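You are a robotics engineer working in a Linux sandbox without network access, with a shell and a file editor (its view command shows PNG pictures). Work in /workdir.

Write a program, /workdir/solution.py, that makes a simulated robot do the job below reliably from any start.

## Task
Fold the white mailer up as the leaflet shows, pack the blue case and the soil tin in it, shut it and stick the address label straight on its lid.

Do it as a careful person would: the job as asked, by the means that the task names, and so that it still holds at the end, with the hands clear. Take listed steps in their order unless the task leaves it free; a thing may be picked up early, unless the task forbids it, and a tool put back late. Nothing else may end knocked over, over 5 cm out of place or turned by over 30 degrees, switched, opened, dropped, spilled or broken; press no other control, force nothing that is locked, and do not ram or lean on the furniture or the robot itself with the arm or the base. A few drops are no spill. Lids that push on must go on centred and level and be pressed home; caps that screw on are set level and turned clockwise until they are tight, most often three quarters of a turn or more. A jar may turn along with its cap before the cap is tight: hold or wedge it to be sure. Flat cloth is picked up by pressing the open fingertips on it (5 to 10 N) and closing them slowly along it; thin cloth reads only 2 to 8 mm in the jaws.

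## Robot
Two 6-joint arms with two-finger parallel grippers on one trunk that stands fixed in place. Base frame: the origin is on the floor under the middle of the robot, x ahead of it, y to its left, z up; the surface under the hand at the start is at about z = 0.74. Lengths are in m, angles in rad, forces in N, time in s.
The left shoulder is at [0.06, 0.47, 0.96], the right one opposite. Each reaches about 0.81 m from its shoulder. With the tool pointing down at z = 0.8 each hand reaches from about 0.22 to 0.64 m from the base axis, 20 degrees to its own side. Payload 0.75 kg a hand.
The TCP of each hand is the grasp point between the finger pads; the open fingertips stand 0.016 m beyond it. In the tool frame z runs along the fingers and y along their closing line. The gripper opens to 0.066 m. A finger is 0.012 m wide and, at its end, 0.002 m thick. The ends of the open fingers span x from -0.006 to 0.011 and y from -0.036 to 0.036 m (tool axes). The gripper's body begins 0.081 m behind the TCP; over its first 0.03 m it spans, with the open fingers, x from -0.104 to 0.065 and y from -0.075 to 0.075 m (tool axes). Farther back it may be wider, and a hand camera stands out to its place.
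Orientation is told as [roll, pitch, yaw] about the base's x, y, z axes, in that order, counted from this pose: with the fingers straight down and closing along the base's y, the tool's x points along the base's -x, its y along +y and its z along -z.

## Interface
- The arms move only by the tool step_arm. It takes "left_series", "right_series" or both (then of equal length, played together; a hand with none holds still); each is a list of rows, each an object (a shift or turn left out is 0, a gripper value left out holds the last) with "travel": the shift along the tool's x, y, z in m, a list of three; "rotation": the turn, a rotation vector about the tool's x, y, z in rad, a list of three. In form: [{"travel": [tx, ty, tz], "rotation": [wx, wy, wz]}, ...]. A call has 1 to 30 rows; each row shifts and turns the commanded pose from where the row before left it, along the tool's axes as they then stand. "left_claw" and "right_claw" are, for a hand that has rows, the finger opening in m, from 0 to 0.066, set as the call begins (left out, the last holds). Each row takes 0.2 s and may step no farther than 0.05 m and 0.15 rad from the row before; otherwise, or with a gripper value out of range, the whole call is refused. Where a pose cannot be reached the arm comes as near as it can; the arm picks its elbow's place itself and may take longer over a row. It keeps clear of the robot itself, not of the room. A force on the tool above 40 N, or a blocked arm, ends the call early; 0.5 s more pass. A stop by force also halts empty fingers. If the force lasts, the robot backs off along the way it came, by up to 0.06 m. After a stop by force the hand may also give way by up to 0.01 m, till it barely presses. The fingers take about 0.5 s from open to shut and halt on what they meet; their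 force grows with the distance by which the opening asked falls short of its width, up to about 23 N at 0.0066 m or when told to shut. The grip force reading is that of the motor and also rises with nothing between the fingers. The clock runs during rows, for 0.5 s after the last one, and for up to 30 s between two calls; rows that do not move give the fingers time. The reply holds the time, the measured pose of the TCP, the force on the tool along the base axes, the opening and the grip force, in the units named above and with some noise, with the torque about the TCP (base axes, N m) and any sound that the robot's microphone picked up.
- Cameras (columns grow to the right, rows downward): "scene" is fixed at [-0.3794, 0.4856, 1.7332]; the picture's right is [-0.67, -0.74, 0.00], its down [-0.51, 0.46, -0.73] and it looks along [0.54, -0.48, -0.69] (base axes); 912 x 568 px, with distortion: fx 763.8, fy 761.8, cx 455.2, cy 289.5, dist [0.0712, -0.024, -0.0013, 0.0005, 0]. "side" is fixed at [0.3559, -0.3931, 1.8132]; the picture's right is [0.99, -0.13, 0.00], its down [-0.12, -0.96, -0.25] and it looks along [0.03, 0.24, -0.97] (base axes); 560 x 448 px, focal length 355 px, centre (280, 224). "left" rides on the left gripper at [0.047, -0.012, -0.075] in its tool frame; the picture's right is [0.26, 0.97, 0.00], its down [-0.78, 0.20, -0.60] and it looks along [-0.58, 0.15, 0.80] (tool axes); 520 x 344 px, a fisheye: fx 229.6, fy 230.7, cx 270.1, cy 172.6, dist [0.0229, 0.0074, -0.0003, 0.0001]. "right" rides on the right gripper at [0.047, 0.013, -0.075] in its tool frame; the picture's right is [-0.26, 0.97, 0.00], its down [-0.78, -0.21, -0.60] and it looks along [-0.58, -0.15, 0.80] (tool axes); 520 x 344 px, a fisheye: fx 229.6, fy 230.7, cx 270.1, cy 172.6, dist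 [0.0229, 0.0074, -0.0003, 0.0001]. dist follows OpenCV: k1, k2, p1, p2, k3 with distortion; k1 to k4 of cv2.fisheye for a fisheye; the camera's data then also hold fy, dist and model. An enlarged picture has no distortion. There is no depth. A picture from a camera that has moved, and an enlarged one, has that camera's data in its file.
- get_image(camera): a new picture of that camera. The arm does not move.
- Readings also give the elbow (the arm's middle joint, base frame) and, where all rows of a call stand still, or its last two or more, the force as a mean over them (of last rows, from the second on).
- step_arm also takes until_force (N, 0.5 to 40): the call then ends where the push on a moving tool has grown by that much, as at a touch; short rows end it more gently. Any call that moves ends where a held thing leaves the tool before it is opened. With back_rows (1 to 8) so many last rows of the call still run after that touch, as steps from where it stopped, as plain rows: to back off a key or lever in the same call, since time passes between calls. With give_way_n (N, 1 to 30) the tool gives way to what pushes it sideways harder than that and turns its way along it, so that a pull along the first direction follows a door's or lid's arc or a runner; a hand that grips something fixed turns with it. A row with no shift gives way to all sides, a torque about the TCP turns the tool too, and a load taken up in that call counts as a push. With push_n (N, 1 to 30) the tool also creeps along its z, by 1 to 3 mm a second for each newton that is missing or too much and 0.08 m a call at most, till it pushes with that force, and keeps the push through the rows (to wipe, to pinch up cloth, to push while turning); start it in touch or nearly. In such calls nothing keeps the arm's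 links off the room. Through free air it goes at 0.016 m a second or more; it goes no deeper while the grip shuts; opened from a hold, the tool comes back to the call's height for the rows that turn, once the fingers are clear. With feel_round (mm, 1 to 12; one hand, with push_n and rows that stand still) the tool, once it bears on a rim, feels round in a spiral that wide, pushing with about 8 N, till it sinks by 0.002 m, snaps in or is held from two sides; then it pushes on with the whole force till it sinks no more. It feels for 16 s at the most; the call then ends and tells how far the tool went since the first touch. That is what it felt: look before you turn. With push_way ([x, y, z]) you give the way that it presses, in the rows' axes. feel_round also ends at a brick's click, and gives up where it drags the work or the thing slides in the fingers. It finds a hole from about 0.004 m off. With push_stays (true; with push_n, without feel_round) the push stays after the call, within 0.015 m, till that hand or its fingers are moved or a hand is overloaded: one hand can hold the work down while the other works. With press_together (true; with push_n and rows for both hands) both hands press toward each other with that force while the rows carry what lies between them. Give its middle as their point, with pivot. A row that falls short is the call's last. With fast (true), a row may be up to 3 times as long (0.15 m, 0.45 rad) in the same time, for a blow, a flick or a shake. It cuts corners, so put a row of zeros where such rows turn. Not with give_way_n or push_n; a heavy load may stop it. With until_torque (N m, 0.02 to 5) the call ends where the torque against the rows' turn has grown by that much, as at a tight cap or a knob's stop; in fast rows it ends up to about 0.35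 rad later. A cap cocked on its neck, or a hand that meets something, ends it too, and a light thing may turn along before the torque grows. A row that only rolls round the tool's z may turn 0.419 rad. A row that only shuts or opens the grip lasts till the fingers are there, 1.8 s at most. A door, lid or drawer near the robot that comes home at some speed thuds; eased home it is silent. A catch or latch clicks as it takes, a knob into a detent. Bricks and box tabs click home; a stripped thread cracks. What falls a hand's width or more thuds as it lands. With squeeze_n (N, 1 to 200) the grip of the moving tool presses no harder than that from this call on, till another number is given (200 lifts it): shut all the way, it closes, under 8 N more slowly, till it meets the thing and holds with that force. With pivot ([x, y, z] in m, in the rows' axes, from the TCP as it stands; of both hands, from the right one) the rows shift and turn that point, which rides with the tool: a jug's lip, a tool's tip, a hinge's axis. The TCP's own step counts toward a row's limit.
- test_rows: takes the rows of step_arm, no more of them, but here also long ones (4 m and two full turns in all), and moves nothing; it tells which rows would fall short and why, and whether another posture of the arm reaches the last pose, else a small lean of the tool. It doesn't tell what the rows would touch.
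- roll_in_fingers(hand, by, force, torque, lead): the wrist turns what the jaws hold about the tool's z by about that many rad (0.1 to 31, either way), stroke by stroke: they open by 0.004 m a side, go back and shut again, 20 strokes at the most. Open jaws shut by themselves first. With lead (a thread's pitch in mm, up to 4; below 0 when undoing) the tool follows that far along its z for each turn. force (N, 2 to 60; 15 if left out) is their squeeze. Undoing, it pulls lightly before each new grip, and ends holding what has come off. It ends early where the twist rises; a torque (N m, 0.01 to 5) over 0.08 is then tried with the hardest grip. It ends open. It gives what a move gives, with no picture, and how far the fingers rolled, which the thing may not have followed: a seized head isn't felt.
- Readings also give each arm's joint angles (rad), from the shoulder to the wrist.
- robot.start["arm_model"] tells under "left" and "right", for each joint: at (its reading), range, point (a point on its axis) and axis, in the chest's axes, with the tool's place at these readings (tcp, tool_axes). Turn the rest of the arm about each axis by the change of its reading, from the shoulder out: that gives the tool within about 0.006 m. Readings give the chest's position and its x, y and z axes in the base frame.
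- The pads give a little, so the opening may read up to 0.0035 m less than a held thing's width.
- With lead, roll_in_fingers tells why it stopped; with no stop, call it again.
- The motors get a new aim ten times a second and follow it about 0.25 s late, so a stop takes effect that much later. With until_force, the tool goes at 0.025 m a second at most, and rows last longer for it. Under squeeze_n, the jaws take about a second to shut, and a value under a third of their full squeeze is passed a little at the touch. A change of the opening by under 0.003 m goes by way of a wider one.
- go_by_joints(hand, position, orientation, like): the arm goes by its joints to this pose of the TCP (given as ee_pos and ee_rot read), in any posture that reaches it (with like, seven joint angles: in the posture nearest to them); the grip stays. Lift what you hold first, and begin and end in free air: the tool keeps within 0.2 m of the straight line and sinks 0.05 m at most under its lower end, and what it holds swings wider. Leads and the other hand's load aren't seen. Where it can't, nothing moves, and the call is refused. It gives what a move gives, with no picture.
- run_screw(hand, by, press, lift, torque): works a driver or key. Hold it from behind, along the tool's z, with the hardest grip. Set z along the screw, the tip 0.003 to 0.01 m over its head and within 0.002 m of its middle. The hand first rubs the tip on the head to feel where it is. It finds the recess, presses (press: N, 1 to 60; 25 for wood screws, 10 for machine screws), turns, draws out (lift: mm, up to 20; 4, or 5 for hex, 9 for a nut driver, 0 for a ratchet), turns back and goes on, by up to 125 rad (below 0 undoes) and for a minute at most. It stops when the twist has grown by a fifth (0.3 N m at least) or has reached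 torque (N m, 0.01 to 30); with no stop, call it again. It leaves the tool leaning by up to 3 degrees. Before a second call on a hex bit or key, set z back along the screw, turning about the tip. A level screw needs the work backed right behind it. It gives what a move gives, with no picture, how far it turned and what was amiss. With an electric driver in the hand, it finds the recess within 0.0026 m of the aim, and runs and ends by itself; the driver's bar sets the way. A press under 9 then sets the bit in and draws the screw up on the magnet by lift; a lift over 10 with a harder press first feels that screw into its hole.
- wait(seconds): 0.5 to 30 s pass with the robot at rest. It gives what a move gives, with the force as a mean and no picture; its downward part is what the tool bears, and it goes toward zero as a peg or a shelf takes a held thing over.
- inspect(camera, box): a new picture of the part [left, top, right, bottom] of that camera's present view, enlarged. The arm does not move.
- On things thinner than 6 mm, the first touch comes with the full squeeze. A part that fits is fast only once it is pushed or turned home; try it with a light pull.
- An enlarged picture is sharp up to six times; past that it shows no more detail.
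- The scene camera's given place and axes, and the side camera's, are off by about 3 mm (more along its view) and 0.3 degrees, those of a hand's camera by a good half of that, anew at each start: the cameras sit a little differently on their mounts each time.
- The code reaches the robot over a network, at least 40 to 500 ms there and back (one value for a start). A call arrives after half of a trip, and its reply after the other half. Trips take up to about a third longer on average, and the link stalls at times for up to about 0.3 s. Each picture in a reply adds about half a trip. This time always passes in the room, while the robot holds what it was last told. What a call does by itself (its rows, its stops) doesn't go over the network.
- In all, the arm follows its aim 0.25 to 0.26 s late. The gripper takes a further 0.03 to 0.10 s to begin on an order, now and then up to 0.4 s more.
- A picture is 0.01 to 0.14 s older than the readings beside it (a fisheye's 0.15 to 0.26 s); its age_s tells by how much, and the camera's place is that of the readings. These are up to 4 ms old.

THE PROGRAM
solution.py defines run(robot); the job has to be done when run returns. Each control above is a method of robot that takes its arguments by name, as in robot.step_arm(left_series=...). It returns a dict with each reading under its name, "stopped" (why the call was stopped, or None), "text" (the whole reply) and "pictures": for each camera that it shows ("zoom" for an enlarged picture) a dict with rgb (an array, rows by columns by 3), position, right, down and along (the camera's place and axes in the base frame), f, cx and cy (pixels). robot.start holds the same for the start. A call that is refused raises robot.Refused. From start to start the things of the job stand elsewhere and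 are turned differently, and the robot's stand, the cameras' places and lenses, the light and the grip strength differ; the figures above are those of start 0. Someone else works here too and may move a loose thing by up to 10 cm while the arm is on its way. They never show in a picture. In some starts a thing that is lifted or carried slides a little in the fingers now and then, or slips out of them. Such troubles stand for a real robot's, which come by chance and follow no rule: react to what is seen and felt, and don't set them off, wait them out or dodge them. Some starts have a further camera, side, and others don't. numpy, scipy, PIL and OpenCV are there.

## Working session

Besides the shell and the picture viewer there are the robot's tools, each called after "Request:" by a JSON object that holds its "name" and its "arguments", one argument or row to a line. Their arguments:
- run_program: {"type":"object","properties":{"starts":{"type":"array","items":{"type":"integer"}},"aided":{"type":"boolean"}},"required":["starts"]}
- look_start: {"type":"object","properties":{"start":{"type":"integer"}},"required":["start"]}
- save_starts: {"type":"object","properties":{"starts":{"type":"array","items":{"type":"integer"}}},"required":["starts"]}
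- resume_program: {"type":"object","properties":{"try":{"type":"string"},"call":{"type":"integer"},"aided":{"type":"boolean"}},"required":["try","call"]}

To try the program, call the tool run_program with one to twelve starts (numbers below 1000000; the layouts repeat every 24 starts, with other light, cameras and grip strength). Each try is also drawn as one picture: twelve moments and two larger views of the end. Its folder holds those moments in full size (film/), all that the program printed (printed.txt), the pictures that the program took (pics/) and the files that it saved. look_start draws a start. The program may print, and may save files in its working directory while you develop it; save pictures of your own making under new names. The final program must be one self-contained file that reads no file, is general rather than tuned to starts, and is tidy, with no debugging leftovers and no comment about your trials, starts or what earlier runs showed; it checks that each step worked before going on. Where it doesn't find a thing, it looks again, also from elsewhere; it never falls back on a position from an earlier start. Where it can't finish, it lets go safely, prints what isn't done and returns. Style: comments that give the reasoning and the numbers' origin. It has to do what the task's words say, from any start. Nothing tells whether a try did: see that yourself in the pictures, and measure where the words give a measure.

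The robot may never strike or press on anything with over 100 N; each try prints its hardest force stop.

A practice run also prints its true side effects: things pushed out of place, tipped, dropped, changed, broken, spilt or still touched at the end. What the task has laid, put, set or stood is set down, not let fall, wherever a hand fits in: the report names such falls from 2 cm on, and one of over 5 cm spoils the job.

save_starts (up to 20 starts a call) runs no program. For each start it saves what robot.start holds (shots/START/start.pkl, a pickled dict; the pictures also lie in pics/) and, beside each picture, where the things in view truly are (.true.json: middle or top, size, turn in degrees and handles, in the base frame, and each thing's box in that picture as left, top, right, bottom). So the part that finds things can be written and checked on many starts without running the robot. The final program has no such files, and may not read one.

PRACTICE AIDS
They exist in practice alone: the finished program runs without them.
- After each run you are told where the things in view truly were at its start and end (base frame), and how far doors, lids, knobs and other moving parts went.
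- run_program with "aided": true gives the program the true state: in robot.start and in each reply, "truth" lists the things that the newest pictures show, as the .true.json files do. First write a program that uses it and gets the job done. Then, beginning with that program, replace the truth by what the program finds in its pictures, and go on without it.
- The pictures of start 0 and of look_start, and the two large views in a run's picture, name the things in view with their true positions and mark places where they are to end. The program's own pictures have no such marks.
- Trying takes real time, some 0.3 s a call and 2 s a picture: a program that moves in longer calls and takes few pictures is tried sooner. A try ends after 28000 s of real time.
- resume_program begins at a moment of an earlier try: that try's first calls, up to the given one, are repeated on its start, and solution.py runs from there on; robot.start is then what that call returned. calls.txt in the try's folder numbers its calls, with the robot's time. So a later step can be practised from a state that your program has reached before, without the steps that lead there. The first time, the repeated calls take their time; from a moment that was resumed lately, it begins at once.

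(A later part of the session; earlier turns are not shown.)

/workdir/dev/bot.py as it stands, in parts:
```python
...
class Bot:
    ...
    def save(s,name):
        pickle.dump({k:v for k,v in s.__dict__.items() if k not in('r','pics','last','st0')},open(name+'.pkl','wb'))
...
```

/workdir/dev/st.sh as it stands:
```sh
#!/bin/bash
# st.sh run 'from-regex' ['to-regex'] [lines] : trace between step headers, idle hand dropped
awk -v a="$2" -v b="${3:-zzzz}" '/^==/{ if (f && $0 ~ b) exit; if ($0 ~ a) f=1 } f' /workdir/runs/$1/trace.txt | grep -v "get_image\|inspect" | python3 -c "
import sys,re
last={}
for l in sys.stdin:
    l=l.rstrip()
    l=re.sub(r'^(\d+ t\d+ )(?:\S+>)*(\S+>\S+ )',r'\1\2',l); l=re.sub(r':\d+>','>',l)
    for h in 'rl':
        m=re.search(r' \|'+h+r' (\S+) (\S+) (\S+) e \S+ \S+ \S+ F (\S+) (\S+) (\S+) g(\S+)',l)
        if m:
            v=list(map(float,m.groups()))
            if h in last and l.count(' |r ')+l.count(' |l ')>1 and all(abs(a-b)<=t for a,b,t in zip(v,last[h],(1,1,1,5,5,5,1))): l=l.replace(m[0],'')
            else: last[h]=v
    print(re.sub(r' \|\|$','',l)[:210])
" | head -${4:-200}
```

```bash
cd /workdir; dev/st.sh 088_start121 'lift the front wall' 'fold the front wall' 60 | cut -c1-230; grep -n "def prise" -B12 -A62 src/p6*.py; ls runs/089_start964/pics | grep -E "right.png" | tr '\n' ' '
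```

```text
== 194 t314 lift the front wall
   way 0
195 t318 approach>fly:945 |l -42 -89 40 e 0 0 -1 F -2 -1 0 g65.9
   LOOK 391 10 -91 err [-0.1  0.5 -0.4] agree 244/266 cpu 0.2
198 t320 approach>arrive:911 |l -40 -88 42 e 2 0 1 F 1 0 -1 g65.9
199 t322 approach>arrive:915 |l -43 -89 40 e -1 -1 -1 F 4 1 -1 g65.9
200 t323 prise:1124 |l -44 -89 3 e -2 -1 -2 F -1 -1 2 g65.9
201 t325 prise:1125 |l -44 -89 1 e -2 -1 1 F -6 -3 29 g65.9
202 t326 prise:1126 |l -44 -88 2 e -2 -5 1 F 1 -1 4 g58.9 || box 389 6 -91
   >> stopped in row 5 (left hand): the force on the tool passed its limit at 40 N (the readings are from after the stop); the commanded pose is now the measured one
203 t327 prise>take_aim:953 |r 214 18 172 e 1 0 0 F 1 -2 0 g0.0
204 t328 prise>take_aim:953 |l -46 -89 2 e -1 -1 0 F -3 0 0 g59.7
   SETBACK stopped in row 5 (left hand): the force on the tool passed its limit at 40 N (the readings are from after the stop); the commanded pose is now the measured one
205 t330 back_off>let_go:1362 |l -46 -89 2 e 0 0 0 F 0 0 0 g65.9
206 t331 back_off>let_go:1363 |l -43 -93 56 e 1 -2 0 F 0 0 -2 g65.9
207 t333 back_off>fly:945 |r 361 -53 192 e 0 0 2 F -2 2 0 g0.0
208 t337 back_off>fly:945 |l -338 -68 192 e 1 0 2 F 2 3 0 g65.9
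   LOOK 390 9 -91 err [-0.2  0.  -0.4] FW=-2(0) agree 472/509 cpu 0.5
== 210 t337 lift the front wall #2
   way 0
211 t342 approach>fly:945 |l -42 -89 41 e 0 -1 1 F -3 -1 1 g65.9
   LOOK 390 10 -91 err [-0.6  0.7 -0.4] agree 256/278 cpu 0.3
214 t344 approach>arrive:911 |l -42 -89 40 e 0 -1 -1 F 3 1 -2 g65.9
215 t346 prise:1124 |l -43 -89 4 e -1 -1 -1 F 0 0 2 g65.9
216 t347 prise:1125 |l -44 -89 1 e -2 -1 1 F -5 -2 27 g65.5
217 t349 prise:1126 |l -43 -89 1 e -1 -6 0 F -6 -7 28 g59.3 || box 387 6 -91
218 t352 prise:1127 |l -43 -84 19 e -1 -5 -4 F -3 -6 22 g54.6 || FW=34
219 t353 prise:1129 |l -44 -79 24 e -2 0 -1 F 5 4 -2 g62.8 || box 390 4 -92 FW=12
220 t355 prise:1130 |l -41 -89 55 e 1 -1 -1 F 3 2 -2 g62.8
221 t358 withdraw>fly:945 |l -209 -19 170 e 1 1 0 F 2 3 -1 g62.8
   LOOK 391 7 -92 err [ 0.   0.2 -0.3] FW=9(12) agree 465/493 cpu 0.5
50-
51-def holding(rig, side, x, y, gap, force=12):
52-    """A crease is stronger than the blank is heavy, so the idle hand pins the floor to the table."""
53-    R = lean(side, 27, closing=Y, bulk=side * X)
54-    return rig.hands[side].to(fingertip((x, y, CARD), R, ZERO, gap), claw=gap, push=-force * Z)
55-
56-
57-def across(flap, tilt, slant):
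58-    """Tool axes with the jaws across a flap, leaning toward its edge and, off the mount, along it."""
59-    return turn(np.cross(Z, flap.out), tilt) @ turn(np.cross(Z, flap.aside), slant) @ tool(-Z, flap.out, flap.bulk)
60-
61-
62:def prise(rig, side, flap, slant=0, pinch=6.5):
63-    """Lifts a flap's edge off the table, where no finger gets under it.
64-
65-    One fingertip presses just inside the crease. The other pinches the 3 mm edge against it, and
66-    the hand tips over the pressing one. A tilt of 2.8 degrees over the 68 mm between the tips lets
67-    the second just touch the table; further tries vary it. A stiffer crease needs a harder `pinch`.
68-    The first tip then has to press harder still, or it slides, and that bends the wrist back a
69-    little. The flap comes to rest about 10 mm up.
70-    """
71-    hand = rig.hands[side]
72-    tilt = 2.8 + 0.09 * (pinch - 6.5) + (0, 0.5, -0.5, 0.2, -0.9, 0.9)[rig.attempt % 6]
73-    pinch += min(rig.attempt, 2) / 2
74-    heel = flap.hinge + (flap.length - 63) * flap.out + 1.5 * Z
75-
76-    def at(gap, raised=0):
77-        flank = 0.5 * max(raised - 28, 0) * Z       # past 28 degrees the finger rolls onto its flank
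78-        return fingertip(heel + flank, across(flap, tilt - raised, slant * raised / 36), -flap.out, gap)
79-
80-    pressing = partial(hand.to, push=-min(3.5 + 1.15 * pinch, 16.5) * Z, contact=at(62).inverse()(heel))
81-    rig.approach(hand.to(at(66) + 40 * Z, claw=66))
82-    rig.go(hand.to(at(66) + 4 * Z), step=12)
83-    rig.go(pressing(at(66)), step=2, hold=1)
84-    rig.go(pressing(at(57), claw=40), step=2, hold=4, squeeze=pinch)
85-    rig.go(pressing(*[at(57, raised) for raised in sweep(0, 36, 6)]))
86-    caught = hand.gap > 46
87-    rig.go(hand.to(at(57, 36) + 3 * Z, claw=min(hand.gap + 8, 66), push=ZERO), hold=1, squeeze=200)
88-    rig.go(hand.to(at(57, 36).back(25) + 13 * Z, at(66) + 55 * Z), step=15)
89-    rig.require(caught, "the edge slipped from the fingertip")
90-    rig.expect({flap.name: 10})
91-
92-
93-def fold_over(rig, flap, holder, most, dwell, slant=0, last_tilt=25, stiffness=0):
94-    """Gets a fingertip under a prised flap and sweeps it over to the angle `most`.
95-
96-    `stiffness` is the crease's, in N mm per degree of its elastic bend. The soft arms are told the
97-    force that this gives, and the holder most of its counterpart, so that the blank stays put.
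98-    """
99-    hand, radius = rig.hands[-holder.hand.side], flap.length - 13
100-
101-    def at(angle, gap, beyond=0):
102-        # Up to 60 degrees the tip keeps 9 mm inside the flap's edge and 11 mm under it.
103-        place = flap.length * polar(flap.out, Z, angle) + (beyond - 9) * flap.out - 11 * Z
104-        place = flap.hinge + (place if angle <= 60 else radius * polar(flap.out, Z, angle) + beyond * flap.out)
105-        tilt = np.interp(angle, (90, most), (10, last_tilt))
106-        return fingertip(np.maximum(place, (-np.inf, -np.inf, 1.5)), across(flap, tilt, slant), flap.out, gap)
107-
108-    def push(poses, angle, gap, share=1, **options):
109-        force = share * stiffness * (9 + 0.42 * angle) / radius * polar(Z, -flap.out, angle)
110-        rig.go(hand.to(*poses, claw=gap, push=force), holder.hand.to(push=holder.push - 0.6 * force * (1, 1, 0)),
111-               ramp=True, **options)
112-
113-    first = np.clip(rig.mailer[flap.name], 10, 80)
114-    rig.approach(hover(holder), hand.to(at(first, 50, 16) + 60 * Z, claw=50))
115-    press(rig, holder)
116-    press(rig, hand.to(at(first, 50, 16)))
117-    if first < 50:
118-        push([at(a, 50) for a in (first, *sweep(first, 50, 10))], 50, 50, step=9)
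119-    push([at(a, 50) for a in sweep(max(first, 50), 90, 10)], 90, 50, step=9)
120-    # Past upright the jaws narrow, to keep the leading finger off the floor.
121-    push([at(a, 26) for a in (95, *sweep(95, 125, 12))], 125, 26, step=12)
122-    push([at(a, 26) for a in sweep(125, most, 10)], most, 26, step=10, hold=2)
123-    if dwell:
124-        rig.wait(dwell)
000_right.png 011_right.png 014_right.png 016_right.png 019_right.png 021_right.png 024_right.png 026_right.png 056_right.png 067_right.png 071_right.png 075_right.png 082_right.png 098_right.png 115_right.png 168_right.png 192_right.png 200_right.png 222_right.png 240_right.png 265_right.png 291_right.png 313_right.png 322_right.png 328_right.png 404_right.png 429_right.png 442_right.png 469_right.png 477_right.png 492_right.png 497_right.png 507_right.png 524_right.png 531_right.png 554_right.png 565_right.png 570_right.png 620_right.png 645_right.png 674_right.png 689_right.png 696_right.png 704_right.png 747_right.png 756_right.png 761_right.png 769_right.png 
```

```bash
cd /workdir; python - <<'E'
from PIL import Image
ims=[Image.open(f'runs/089_start964/pics/{n}_right.png').convert('RGB') for n in (497,507,524,531)]
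W,H=ims[0].size; o=Image.new('RGB',(2*W,2*H))
for i,m in enumerate(ims): o.paste(m,(i%2*W,i//2*H))
o.save('/tmp/a.png')
E
```

```text
(no output)
```

View /tmp/a.png

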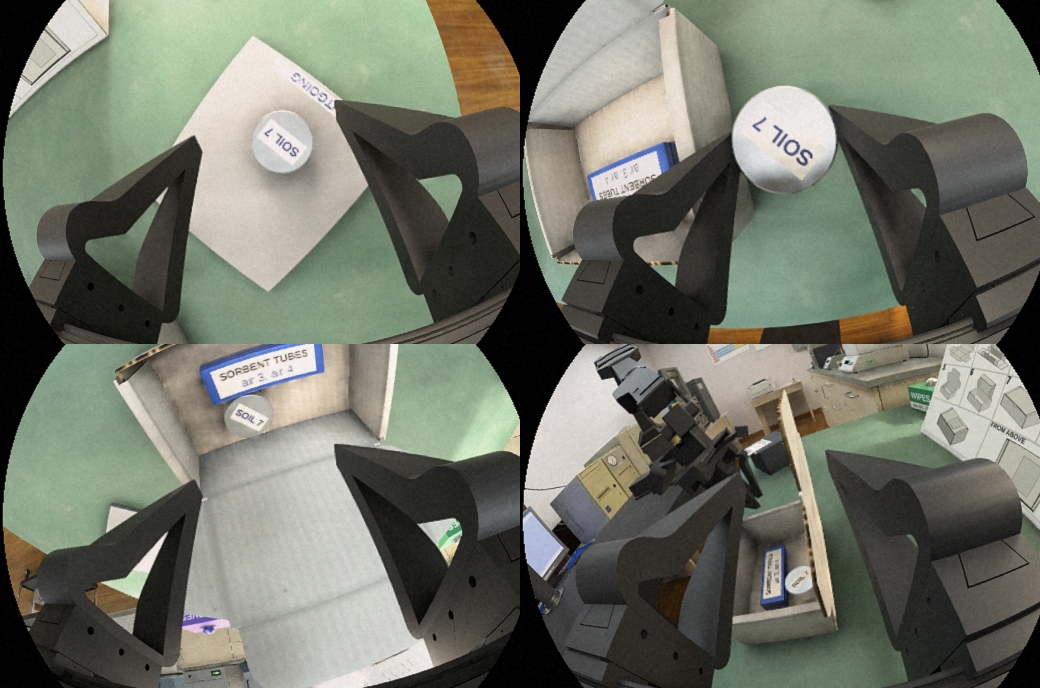

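```bash
cd /workdir; sed -n 1,60p solution.py; grep -n -i -E "start [0-9]|run [0-9]|trial run|debug|TODO|earlier|/tmp|/workdir|open\(" solution.py | head
```

```text
"""Fold the white mailer, pack the blue case and the soil tin, shut it and stick the label on.

Card springs back to about 0.55 of the angle it was folded to, so each flap is first prised off
the table and folded well past its place. The rolled side walls then lock the tray, the things go
in, the lid is creased and steered shut, and the label is laid on and wiped down. The cameras
measure the mailer before and after each step, and a step that did not take is done again.

Lengths are in mm, angles in degrees (joints in rad), forces in N. The room frame is the base
frame with z counted from the table top. The mailer's frame lies in the middle of its floor, with
X along its length and Y toward its lid. A side is +1 for right and -1 for left, both for the
hands and for the mailer's two ends.
"""
import copy
import itertools
import re
from collections import Counter, namedtuple
from contextlib import suppress
from functools import partial

import cv2
import numpy as np
from scipy.ndimage import distance_transform_edt, map_coordinates, minimum_filter
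from scipy.spatial import cKDTree
from scipy.spatial.transform import Rotation

X, Y, Z = np.eye(3)
ZERO = np.zeros(3)
TABLE = 740.0 * Z       # the table top in the base frame, from the task
SIDES = (1, -1)


class Setback(Exception):
    """A step went wrong in a way that another try may mend."""


class Stuck(Exception):
    """The job cannot go on."""


# ---------------------------------------------------------------------------------------------
# Geometry
# ---------------------------------------------------------------------------------------------

def unit(v):
    return v / np.linalg.norm(v, axis=-1, keepdims=True)


def wrap(angle, period=360):
    return (angle + period / 2) % period - period / 2


def turn(axis, angle):
    """Rotation matrices about a unit axis, for one angle or an array of them."""
    a = np.radians(angle)[..., None, None]
    K = np.array([[0, -axis[2], axis[1]], [axis[2], 0, -axis[0]], [-axis[1], axis[0], 0]])
    return np.eye(3) + np.sin(a) * K + (1 - np.cos(a)) * (K @ K)


def rotvec(R):
    return Rotation.from_matrix(R).as_rotvec()
2108:    while todo := [step for step in steps if not step.done(rig)]:
2109:        step = todo[0]
2115:            way = step.ways[0] if rig.load else make_room(rig, todo)
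```

Request:
{"name": "run_program", "arguments": {
  "starts": [800,1473,2007,2587],
  "aided": false
}}

```text
start 800: the program ran to its end; ended at 1273 s after 695 calls; force stops 0; side effects: none; picture: runs/090_start800/film.png
truly, at the start (base frame, m): white mailer middle [0.387, -0.114, 0.741], turned -110.0 degrees; blue case middle [0.442, -0.445, 0.757], turned 85.0 degrees; white mailer inside top [0.39, -0.116, 0.743], turned -110.0 degrees; soil tin middle [0.52, -0.452, 0.757], turned 85.0 degrees; address label middle [0.35, 0.249, 0.815], turned -93.0 degrees; white mailer left front ear middle [0.344, 0.024, 0.741], turned to -0.0 degrees (shut 90.0, open 0.0); white mailer front wall middle [0.304, -0.085, 0.741], turned to 0.0 degrees (shut 90.0, open 0.0); white mailer left outer wall middle [0.428, 0.001, 0.741], turned to -0.0 degrees (shut 90.0, open 0.0); white mailer right inner wall middle [0.323, -0.29, 0.741], turned to 0.0 degrees (shut 90.0, open 0.0); white mailer left wall top middle [0.439, 0.031, 0.741], turned to 0.0 degrees (shut 90.0, open 0.0); white mailer right wall top middle [0.334, -0.26, 0.741], turned to 0.0 degrees (shut 90.0, open 0.0); white mailer right outer wall middle [0.345, -0.23, 0.741], turned to -0.0 degrees (shut 90.0, open 0.0); white mailer left inner wall middle [0.45, 0.061, 0.741], turned to 0.0 degrees (shut 90.0, open 0.0); white mailer right front ear middle [0.266, -0.194, 0.741], turned to -0.0 degrees (shut 90.0, open 0.0); white mailer right back ear middle [0.429, -0.253, 0.741], turned to 0.0 degrees (shut 90.0, open 0.0); white mailer left back ear middle [0.507, -0.035, 0.741], turned to 0.0 degrees (shut 90.0, open 0.0)
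truly, at the end (base frame, m): white mailer middle [0.335, -0.037, 0.741], turned -94.0 degrees; blue case middle [0.321, -0.036, 0.752], turned 89.0 degrees; white mailer inside top [0.339, -0.037, 0.743], turned -94.0 degrees; soil tin middle [0.366, -0.06, 0.752], turned 129.0 degrees; address label middle [0.337, -0.038, 0.799], turned -93.0 degrees; label feeder middle [0.391, 0.247, 0.777], turned -93.0 degrees; white mailer right wall top middle [0.329, -0.127, 0.799], turned to 93.9 degrees (shut 90.0, open 0.0); white mailer right outer wall middle [0.328, -0.13, 0.771], turned to 89.5 degrees (shut 90.0, open 0.0); outgoing samples board middle [0.49, -0.449, 0.744], turned 85.0 degrees; white mailer right back ear middle [0.362, -0.129, 0.77], turned to 89.5 degrees (shut 90.0, open 0.0); white mailer right inner wall middle [0.329, -0.123, 0.771], turned to 85.3 degrees (shut 90.0, open 0.0); white mailer right front ear middle [0.296, -0.124, 0.769], turned to 89.5 degrees (shut 90.0, open 0.0); white mailer right lid wing middle [0.331, -0.114, 0.776], turned to 103.0 degrees (shut 90.0, open 0.0); white mailer left wall top middle [0.342, 0.053, 0.8], turned to 86.4 degrees (shut 90.0, open 0.0); white mailer left outer wall middle [0.342, 0.057, 0.771], turned to 89.5 degrees (shut 90.0, open 0.0); white mailer left front ear middle [0.31, 0.056, 0.769], turned to 89.5 degrees (shut 90.0, open 0.0)
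truly, parts that move: white mailer left front ear turns from 90 (shut) to 0 (open) degrees: -0 at the start, -13.2 to 150.2 on the way, 89.5 at the end; white mailer front wall turns from 90 (shut) to 0 (open) degrees: 0 at the start, 0 to 141.1 on the way, 91.3 at the end; white mailer left outer wall turns from 90 (shut) to 0 (open) degrees: -0 at the start, -0.2 to 90.5 on the way, 89.5 at the end; white mailer right inner wall turns from 90 (shut) to 0 (open) degrees: 0 at the start, 0 to 110.2 on the way, 85.3 at the end; white mailer left wall top turns from 90 (shut) to 0 (open) degrees: 0 at the start, -0.1 to 97.9 on the way, 86.4 at the end; white mailer right wall top turns from 90 (shut) to 0 (open) degrees: 0 at the start, -0.1 to 94.6 on the way, 93.9 at the end; white mailer right outer wall turns from 90 (shut) to 0 (open) degrees: -0 at the start, -0.1 to 90.8 on the way, 89.5 at the end; white mailer left inner wall turns from 90 (shut) to 0 (open) degrees: 0 at the start, 0 to 110.6 on the way, 92.9 at the end

start 1473: the program ran to its end; ended at 1143 s after 716 calls; force stops 0; side effects: none; picture: runs/090_start1473/film.png
truly, at the start (base frame, m): white mailer middle [0.374, -0.111, 0.741], turned -127.0 degrees; blue case middle [0.466, -0.488, 0.757], turned -141.0 degrees; white mailer inside top [0.377, -0.114, 0.743], turned -127.0 degrees; soil tin middle [0.417, -0.427, 0.757], turned -141.0 degrees; address label middle [0.344, 0.252, 0.815], turned -60.0 degrees; outgoing samples board middle [0.436, -0.451, 0.744], turned -141.0 degrees; white mailer left front ear middle [0.375, 0.034, 0.741], turned to -0.0 degrees (shut 90.0, open 0.0); white mailer front wall middle [0.304, -0.058, 0.741], turned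 to 0.0 degrees (shut 90.0, open 0.0); white mailer left outer wall middle [0.448, -0.014, 0.741], turned to -0.0 degrees (shut 90.0, open 0.0); white mailer left wall top middle [0.468, 0.012, 0.741], turned to 0.0 degrees (shut 90.0, open 0.0); white mailer left inner wall middle [0.487, 0.037, 0.741], turned to 0.0 degrees (shut 90.0, open 0.0); white mailer right lid wing middle [0.45, -0.3, 0.741], turned to 0.0 degrees (shut 90.0, open 0.0); white mailer left back ear middle [0.513, -0.072, 0.741], turned to 0.0 degrees (shut 90.0, open 0.0); white mailer right back ear middle [0.372, -0.256, 0.741], turned to 0.0 degrees (shut 90.0, open 0.0); white mailer right front ear middle [0.234, -0.151, 0.741], turned to -0.0 degrees (shut 90.0, open 0.0); white mailer back wall middle [0.444, -0.165, 0.741], turned to -0.0 degrees (shut 90.0, open 0.0)
truly, at the end (base frame, m): white mailer middle [0.337, -0.015, 0.741], turned -91.0 degrees; blue case middle [0.322, -0.017, 0.752], turned -91.0 degrees; white mailer inside top [0.341, -0.015, 0.743], turned -91.0 degrees; address label middle [0.337, -0.016, 0.799], turned -92.0 degrees; label feeder middle [0.379, 0.272, 0.777], turned -60.0 degrees; outgoing samples board middle [0.436, -0.451, 0.744], turned -141.0 degrees; white mailer right wall top middle [0.336, -0.106, 0.799], turned to 94.1 degrees (shut 90.0, open 0.0); white mailer right outer wall middle [0.336, -0.109, 0.771], turned to 89.5 degrees (shut 90.0, open 0.0); white mailer right back ear middle [0.369, -0.106, 0.77], turned to 89.5 degrees (shut 90.0, open 0.0); white mailer right front ear middle [0.304, -0.105, 0.769], turned to 89.5 degrees (shut 90.0, open 0.0); white mailer right inner wall middle [0.336, -0.102, 0.771], turned to 85.2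 degrees (shut 90.0, open 0.0); white mailer right lid wing middle [0.338, -0.093, 0.776], turned to 103.0 degrees (shut 90.0, open 0.0); white mailer left wall top middle [0.339, 0.075, 0.8], turned to 79.8 degrees (shut 90.0, open 0.0); white mailer left outer wall middle [0.339, 0.078, 0.771], turned to 89.6 degrees (shut 90.0, open 0.0); white mailer left front ear middle [0.307, 0.075, 0.769], turned to 89.5 degrees (shut 90.0, open 0.0); white mailer left inner wall middle [0.339, 0.071, 0.772], turned to 99.4 degrees (shut 90.0, open 0.0)
truly, parts that move: white mailer left front ear turns from 90 (shut) to 0 (open) degrees: -0 at the start, -11.2 to 149.5 on the way, 89.5 at the end; white mailer front wall turns from 90 (shut) to 0 (open) degrees: 0 at the start, 0 to 140.1 on the way, 91.3 at the end; white mailer left outer wall turns from 90 (shut) to 0 (open) degrees: -0 at the start, -0.2 to 90.5 on the way, 89.6 at the end; white mailer left wall top turns from 90 (shut) to 0 (open) degrees: 0 at the start, 0 to 94.1 on the way, 79.8 at the end; white mailer left inner wall turns from 90 (shut) to 0 (open) degrees: 0 at the start, 0 to 111.5 on the way, 99.4 at the end; white mailer right lid wing turns from 90 (shut) to 0 (open) degrees: 0 at the start, 0 to 172 on the way, 103 at the end; white mailer left back ear turns from 90 (shut) to 0 (open) degrees: 0 at the start, 0 to 166.7 on the way, 89.5 at the end; white mailer right back ear turns from 90 (shut) to 0 (open) degrees: 0 at the start, 0 to 167.3 on the way, 89.5 at the end

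start 2007: the program ran to its end; ended at 1280 s after 741 calls; force stops 0; side effects: none; picture: runs/090_start2007/film.png
truly, at the start (base frame, m): white mailer middle [0.391, 0.154, 0.741], turned -76.0 degrees; blue case middle [0.596, -0.245, 0.757], turned -58.0 degrees; white mailer inside top [0.395, 0.155, 0.743], turned -76.0 degrees; soil tin middle [0.529, -0.286, 0.757], turned -58.0 degrees; address label middle [0.31, 0.457, 0.815], turned -70.0 degrees; white mailer left outer wall middle [0.362, 0.273, 0.741], turned to -0.0 degrees (shut 90.0, open 0.0); white mailer front wall middle [0.306, 0.133, 0.741], turned to 0.0 degrees (shut 90.0, open 0.0); white mailer left front ear middle [0.279, 0.246, 0.741], turned to -0.0 degrees (shut 90.0, open 0.0); white mailer left wall top middle [0.354, 0.304, 0.741], turned to 0.0 degrees (shut 90.0, open 0.0); white mailer back wall middle [0.477, 0.175, 0.741], turned to -0.0 degrees (shut 90.0, open 0.0); white mailer left back ear middle [0.448, 0.287, 0.741], turned to 0.0 degrees (shut 90.0, open 0.0); white mailer right front ear middle [0.335, 0.02, 0.741], turned to -0.0 degrees (shut 90.0, open 0.0); white mailer right inner wall middle [0.436, -0.027, 0.741], turned to 0.0 degrees (shut 90.0, open 0.0); white mailer left inner wall middle [0.347, 0.335, 0.741], turned to 0.0 degrees (shut 90.0, open 0.0); white mailer right wall top middle [0.428, 0.003, 0.741], turned to 0.0 degrees (shut 90.0, open 0.0); white mailer right outer wall middle [0.421, 0.035, 0.741], turned to -0.0 degrees (shut 90.0, open 0.0)
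truly, at the end (base frame, m): white mailer middle [0.42, 0.057, 0.741], turned -80.0 degrees; blue case middle [0.407, 0.056, 0.752], turned -79.0 degrees; white mailer inside top [0.424, 0.058, 0.743], turned -80.0 degrees; soil tin middle [0.452, 0.039, 0.752], turned -33.0 degrees; address label middle [0.423, 0.056, 0.799], turned -80.0 degrees; label feeder middle [0.348, 0.471, 0.777], turned -70.0 degrees; white mailer left wall top middle [0.405, 0.146, 0.8], turned to 85.6 degrees (shut 90.0, open 0.0); white mailer left outer wall middle [0.404, 0.149, 0.771], turned to 89.5 degrees (shut 90.0, open 0.0); white mailer left inner wall middle [0.405, 0.142, 0.772], turned to 93.7 degrees (shut 90.0, open 0.0); white mailer left lid wing middle [0.409, 0.134, 0.776], turned to 102.4 degrees (shut 90.0, open 0.0); white mailer left back ear middle [0.437, 0.151, 0.77], turned to 89.5 degrees (shut 90.0, open 0.0); outgoing samples board middle [0.555, -0.27, 0.744], turned -58.0 degrees; white mailer lid middle [0.422, 0.057, 0.797], turned to 92.9 degrees (shut 90.0, open 0.0); white mailer front wall middle [0.362, 0.047, 0.77], turned to 91.3 degrees (shut 90.0, open 0.0); white mailer tuck flap middle [0.365, 0.048, 0.77], turned to 86.5 degrees (shut 90.0, open 0.0); white mailer right wall top middle [0.435, -0.032, 0.8], turned to 85.2 degrees (shut 90.0, open 0.0)
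truly, parts that move: white mailer left outer wall turns from 90 (shut) to 0 (open) degrees: -0 at the start, -0.2 to 90.7 on the way, 89.5 at the end; white mailer front wall turns from 90 (shut) to 0 (open) degrees: 0 at the start, 0 to 139.8 on the way, 91.3 at the end; white mailer left front ear turns from 90 (shut) to 0 (open) degrees: -0 at the start, -10.5 to 150 on the way, 89.5 at the end; white mailer left wall top turns from 90 (shut) to 0 (open) degrees: 0 at the start, 0 to 93.4 on the way, 85.6 at the end; white mailer back wall turns from 90 (shut) to 0 (open) degrees: -0 at the start, -0.3 to 89.3 on the way, 89.3 at the end; white mailer left back ear turns from 90 (shut) to 0 (open) degrees: 0 at the start, 0 to 167.4 on the way, 89.5 at the end; white mailer right front ear turns from 90 (shut) to 0 (open) degrees: -0 at the start, -10.5 to 150.2 on the way, 89.5 at the end; white mailer right inner wall turns from 90 (shut) to 0 (open) degrees: 0 at the start, 0 to 111.3 on the way, 94.1 at the end
Trying again to pack the case: stopped in row 2 (right hand): the held thing left the tool; the commanded pose is now the measured one.

start 2587: the program ran to its end; ended at 1191 s after 687 calls; force stops 0; side effects: none; picture: runs/090_start2587/film.png
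truly, at the start (base frame, m): white mailer middle [0.366, -0.039, 0.741], turned -83.0 degrees; blue case middle [0.55, -0.398, 0.757], turned 179.0 degrees; white mailer inside top [0.37, -0.039, 0.743], turned -83.0 degrees; soil tin middle [0.551, -0.32, 0.757], turned 179.0 degrees; address label middle [0.305, 0.348, 0.815], turned -96.0 degrees; white mailer right inner wall middle [0.387, -0.225, 0.741], turned to 0.0 degrees (shut 90.0, open 0.0); white mailer right wall top middle [0.383, -0.193, 0.741], turned to 0.0 degrees (shut 90.0, open 0.0); white mailer right outer wall middle [0.38, -0.161, 0.741], turned to -0.0 degrees (shut 90.0, open 0.0); white mailer right front ear middle [0.293, -0.164, 0.741], turned to -0.0 degrees (shut 90.0, open 0.0); white mailer left front ear middle [0.266, 0.066, 0.741], turned to -0.0 degrees (shut 90.0, open 0.0); white mailer right back ear middle [0.465, -0.145, 0.741], turned to 0.0 degrees (shut 90.0, open 0.0); white mailer left outer wall middle [0.352, 0.083, 0.741], turned to -0.0 degrees (shut 90.0, open 0.0); white mailer left wall top middle [0.348, 0.115, 0.741], turned to 0.0 degrees (shut 90.0, open 0.0); white mailer front wall middle [0.279, -0.049, 0.741], turned to 0.0 degrees (shut 90.0, open 0.0); white mailer left inner wall middle [0.344, 0.146, 0.741], turned to 0.0 degrees (shut 90.0, open 0.0); white mailer left back ear middle [0.439, 0.086, 0.741], turned to 0.0 degrees (shut 90.0, open 0.0)
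truly, at the end (base frame, m): white mailer middle [0.426, 0.055, 0.741], turned -83.0 degrees; blue case middle [0.413, 0.056, 0.752], turned -81.0 degrees; white mailer inside top [0.43, 0.056, 0.743], turned -83.0 degrees; soil tin middle [0.459, 0.035, 0.752], turned -158.0 degrees; address label middle [0.426, 0.057, 0.799], turned -83.0 degrees; label feeder middle [0.345, 0.344, 0.777], turned -96.0 degrees; white mailer left wall top middle [0.415, 0.145, 0.8], turned to 87.3 degrees (shut 90.0, open 0.0); white mailer left front ear middle [0.383, 0.141, 0.769], turned to 89.5 degrees (shut 90.0, open 0.0); white mailer left outer wall middle [0.415, 0.148, 0.771], turned to 89.5 degrees (shut 90.0, open 0.0); white mailer left inner wall middle [0.416, 0.141, 0.771], turned to 92.0 degrees (shut 90.0, open 0.0); white mailer left lid wing middle [0.419, 0.133, 0.776], turned to 102.3 degrees (shut 90.0, open 0.0); white mailer left back ear middle [0.448, 0.149, 0.77], turned to 89.5 degrees (shut 90.0, open 0.0); outgoing samples board middle [0.55, -0.35, 0.744], turned 179.0 degrees; white mailer lid middle [0.428, 0.056, 0.797], turned to 92.9 degrees (shut 90.0, open 0.0); white mailer front wall middle [0.368, 0.049, 0.77], turned to 91.3 degrees (shut 90.0, open 0.0); white mailer tuck flap middle [0.371, 0.049, 0.77], turned to 86.5 degrees (shut 90.0, open 0.0)
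truly, parts that move: white mailer right inner wall turns from 90 (shut) to 0 (open) degrees: 0 at the start, 0 to 110.8 on the way, 93.6 at the end; white mailer right wall top turns from 90 (shut) to 0 (open) degrees: 0 at the start, 0 to 97.8 on the way, 85.7 at the end; white mailer right outer wall turns from 90 (shut) to 0 (open) degrees: -0 at the start, -0.2 to 90.5 on the way, 89.5 at the end; white mailer right front ear turns from 90 (shut) to 0 (open) degrees: -0 at the start, -18 to 150.3 on the way, 89.5 at the end; white mailer left front ear turns from 90 (shut) to 0 (open) degrees: -0 at the start, -18 to 149.9 on the way, 89.5 at the end; white mailer right back ear turns from 90 (shut) to 0 (open) degrees: 0 at the start, 0 to 164.6 on the way, 89.5 at the end; white mailer left outer wall turns from 90 (shut) to 0 (open) degrees: -0 at the start, -0.1 to 90.7 on the way, 89.5 at the end; white mailer left wall top turns from 90 (shut) to 0 (open) degrees: 0 at the start, -0.4 to 91.1 on the way, 87.3 at the end
```

```bash
cd /workdir; python - <<'E'
from PIL import Image
import glob,re
o=Image.new('RGB',(1560,1032+20))
def fit(m): return m.convert('RGB').resize((520,344))
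# the last enlarged pictures of three runs, and hand pictures of the packed tray
for i,s in enumerate((800,1473,2007)):
    z=sorted(glob.glob(f'runs/090_start{s}/pics/*zoom*.png')); o.paste(fit(Image.open(z[-1])),(i*520,0))
r=sorted(glob.glob('runs/090_start1473/pics/*_right.png')); print([re.findall(r'(\d+)_right',f)[0] for f in r])
for i,f in enumerate(r[-16:-10]): o.paste(fit(Image.open(f)),(i%3*520,344+i//3*344))
o.save('/tmp/a.png')
E
grep -n "" runs/090_start2007/calls.txt | sed -n 1,1p; ls runs/090_start2007/pics | grep -E "_right.png" | tr '\n' ' '
```

```text
['000', '011', '014', '016', '019', '021', '024', '026', '054', '070', '088', '102', '107', '118', '122', '126', '130', '136', '144', '148', '157', '212', '222', '227', '250', '266', '289', '314', '338', '427', '439', '466', '474', '491', '496', '506', '520', '524', '531', '552', '602', '630', '636', '644', '648', '656', '674', '692', '714', '754']
1:1 2.2 s go_by_joints
000_right.png 011_right.png 014_right.png 016_right.png 019_right.png 021_right.png 024_right.png 026_right.png 057_right.png 068_right.png 072_right.png 076_right.png 082_right.png 091_right.png 095_right.png 100_right.png 107_right.png 124_right.png 143_right.png 196_right.png 222_right.png 232_right.png 254_right.png 278_right.png 302_right.png 327_right.png 417_right.png 428_right.png 455_right.png 474_right.png 479_right.png 490_right.png 505_right.png 510_right.png 516_right.png 524_right.png 539_right.png 544_right.png 549_right.png 556_right.png 578_right.png 588_right.png 593_right.png 641_right.png 669_right.png 678_right.png 682_right.png 690_right.png 718_right.png 737_right.png 779_right.png 
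```

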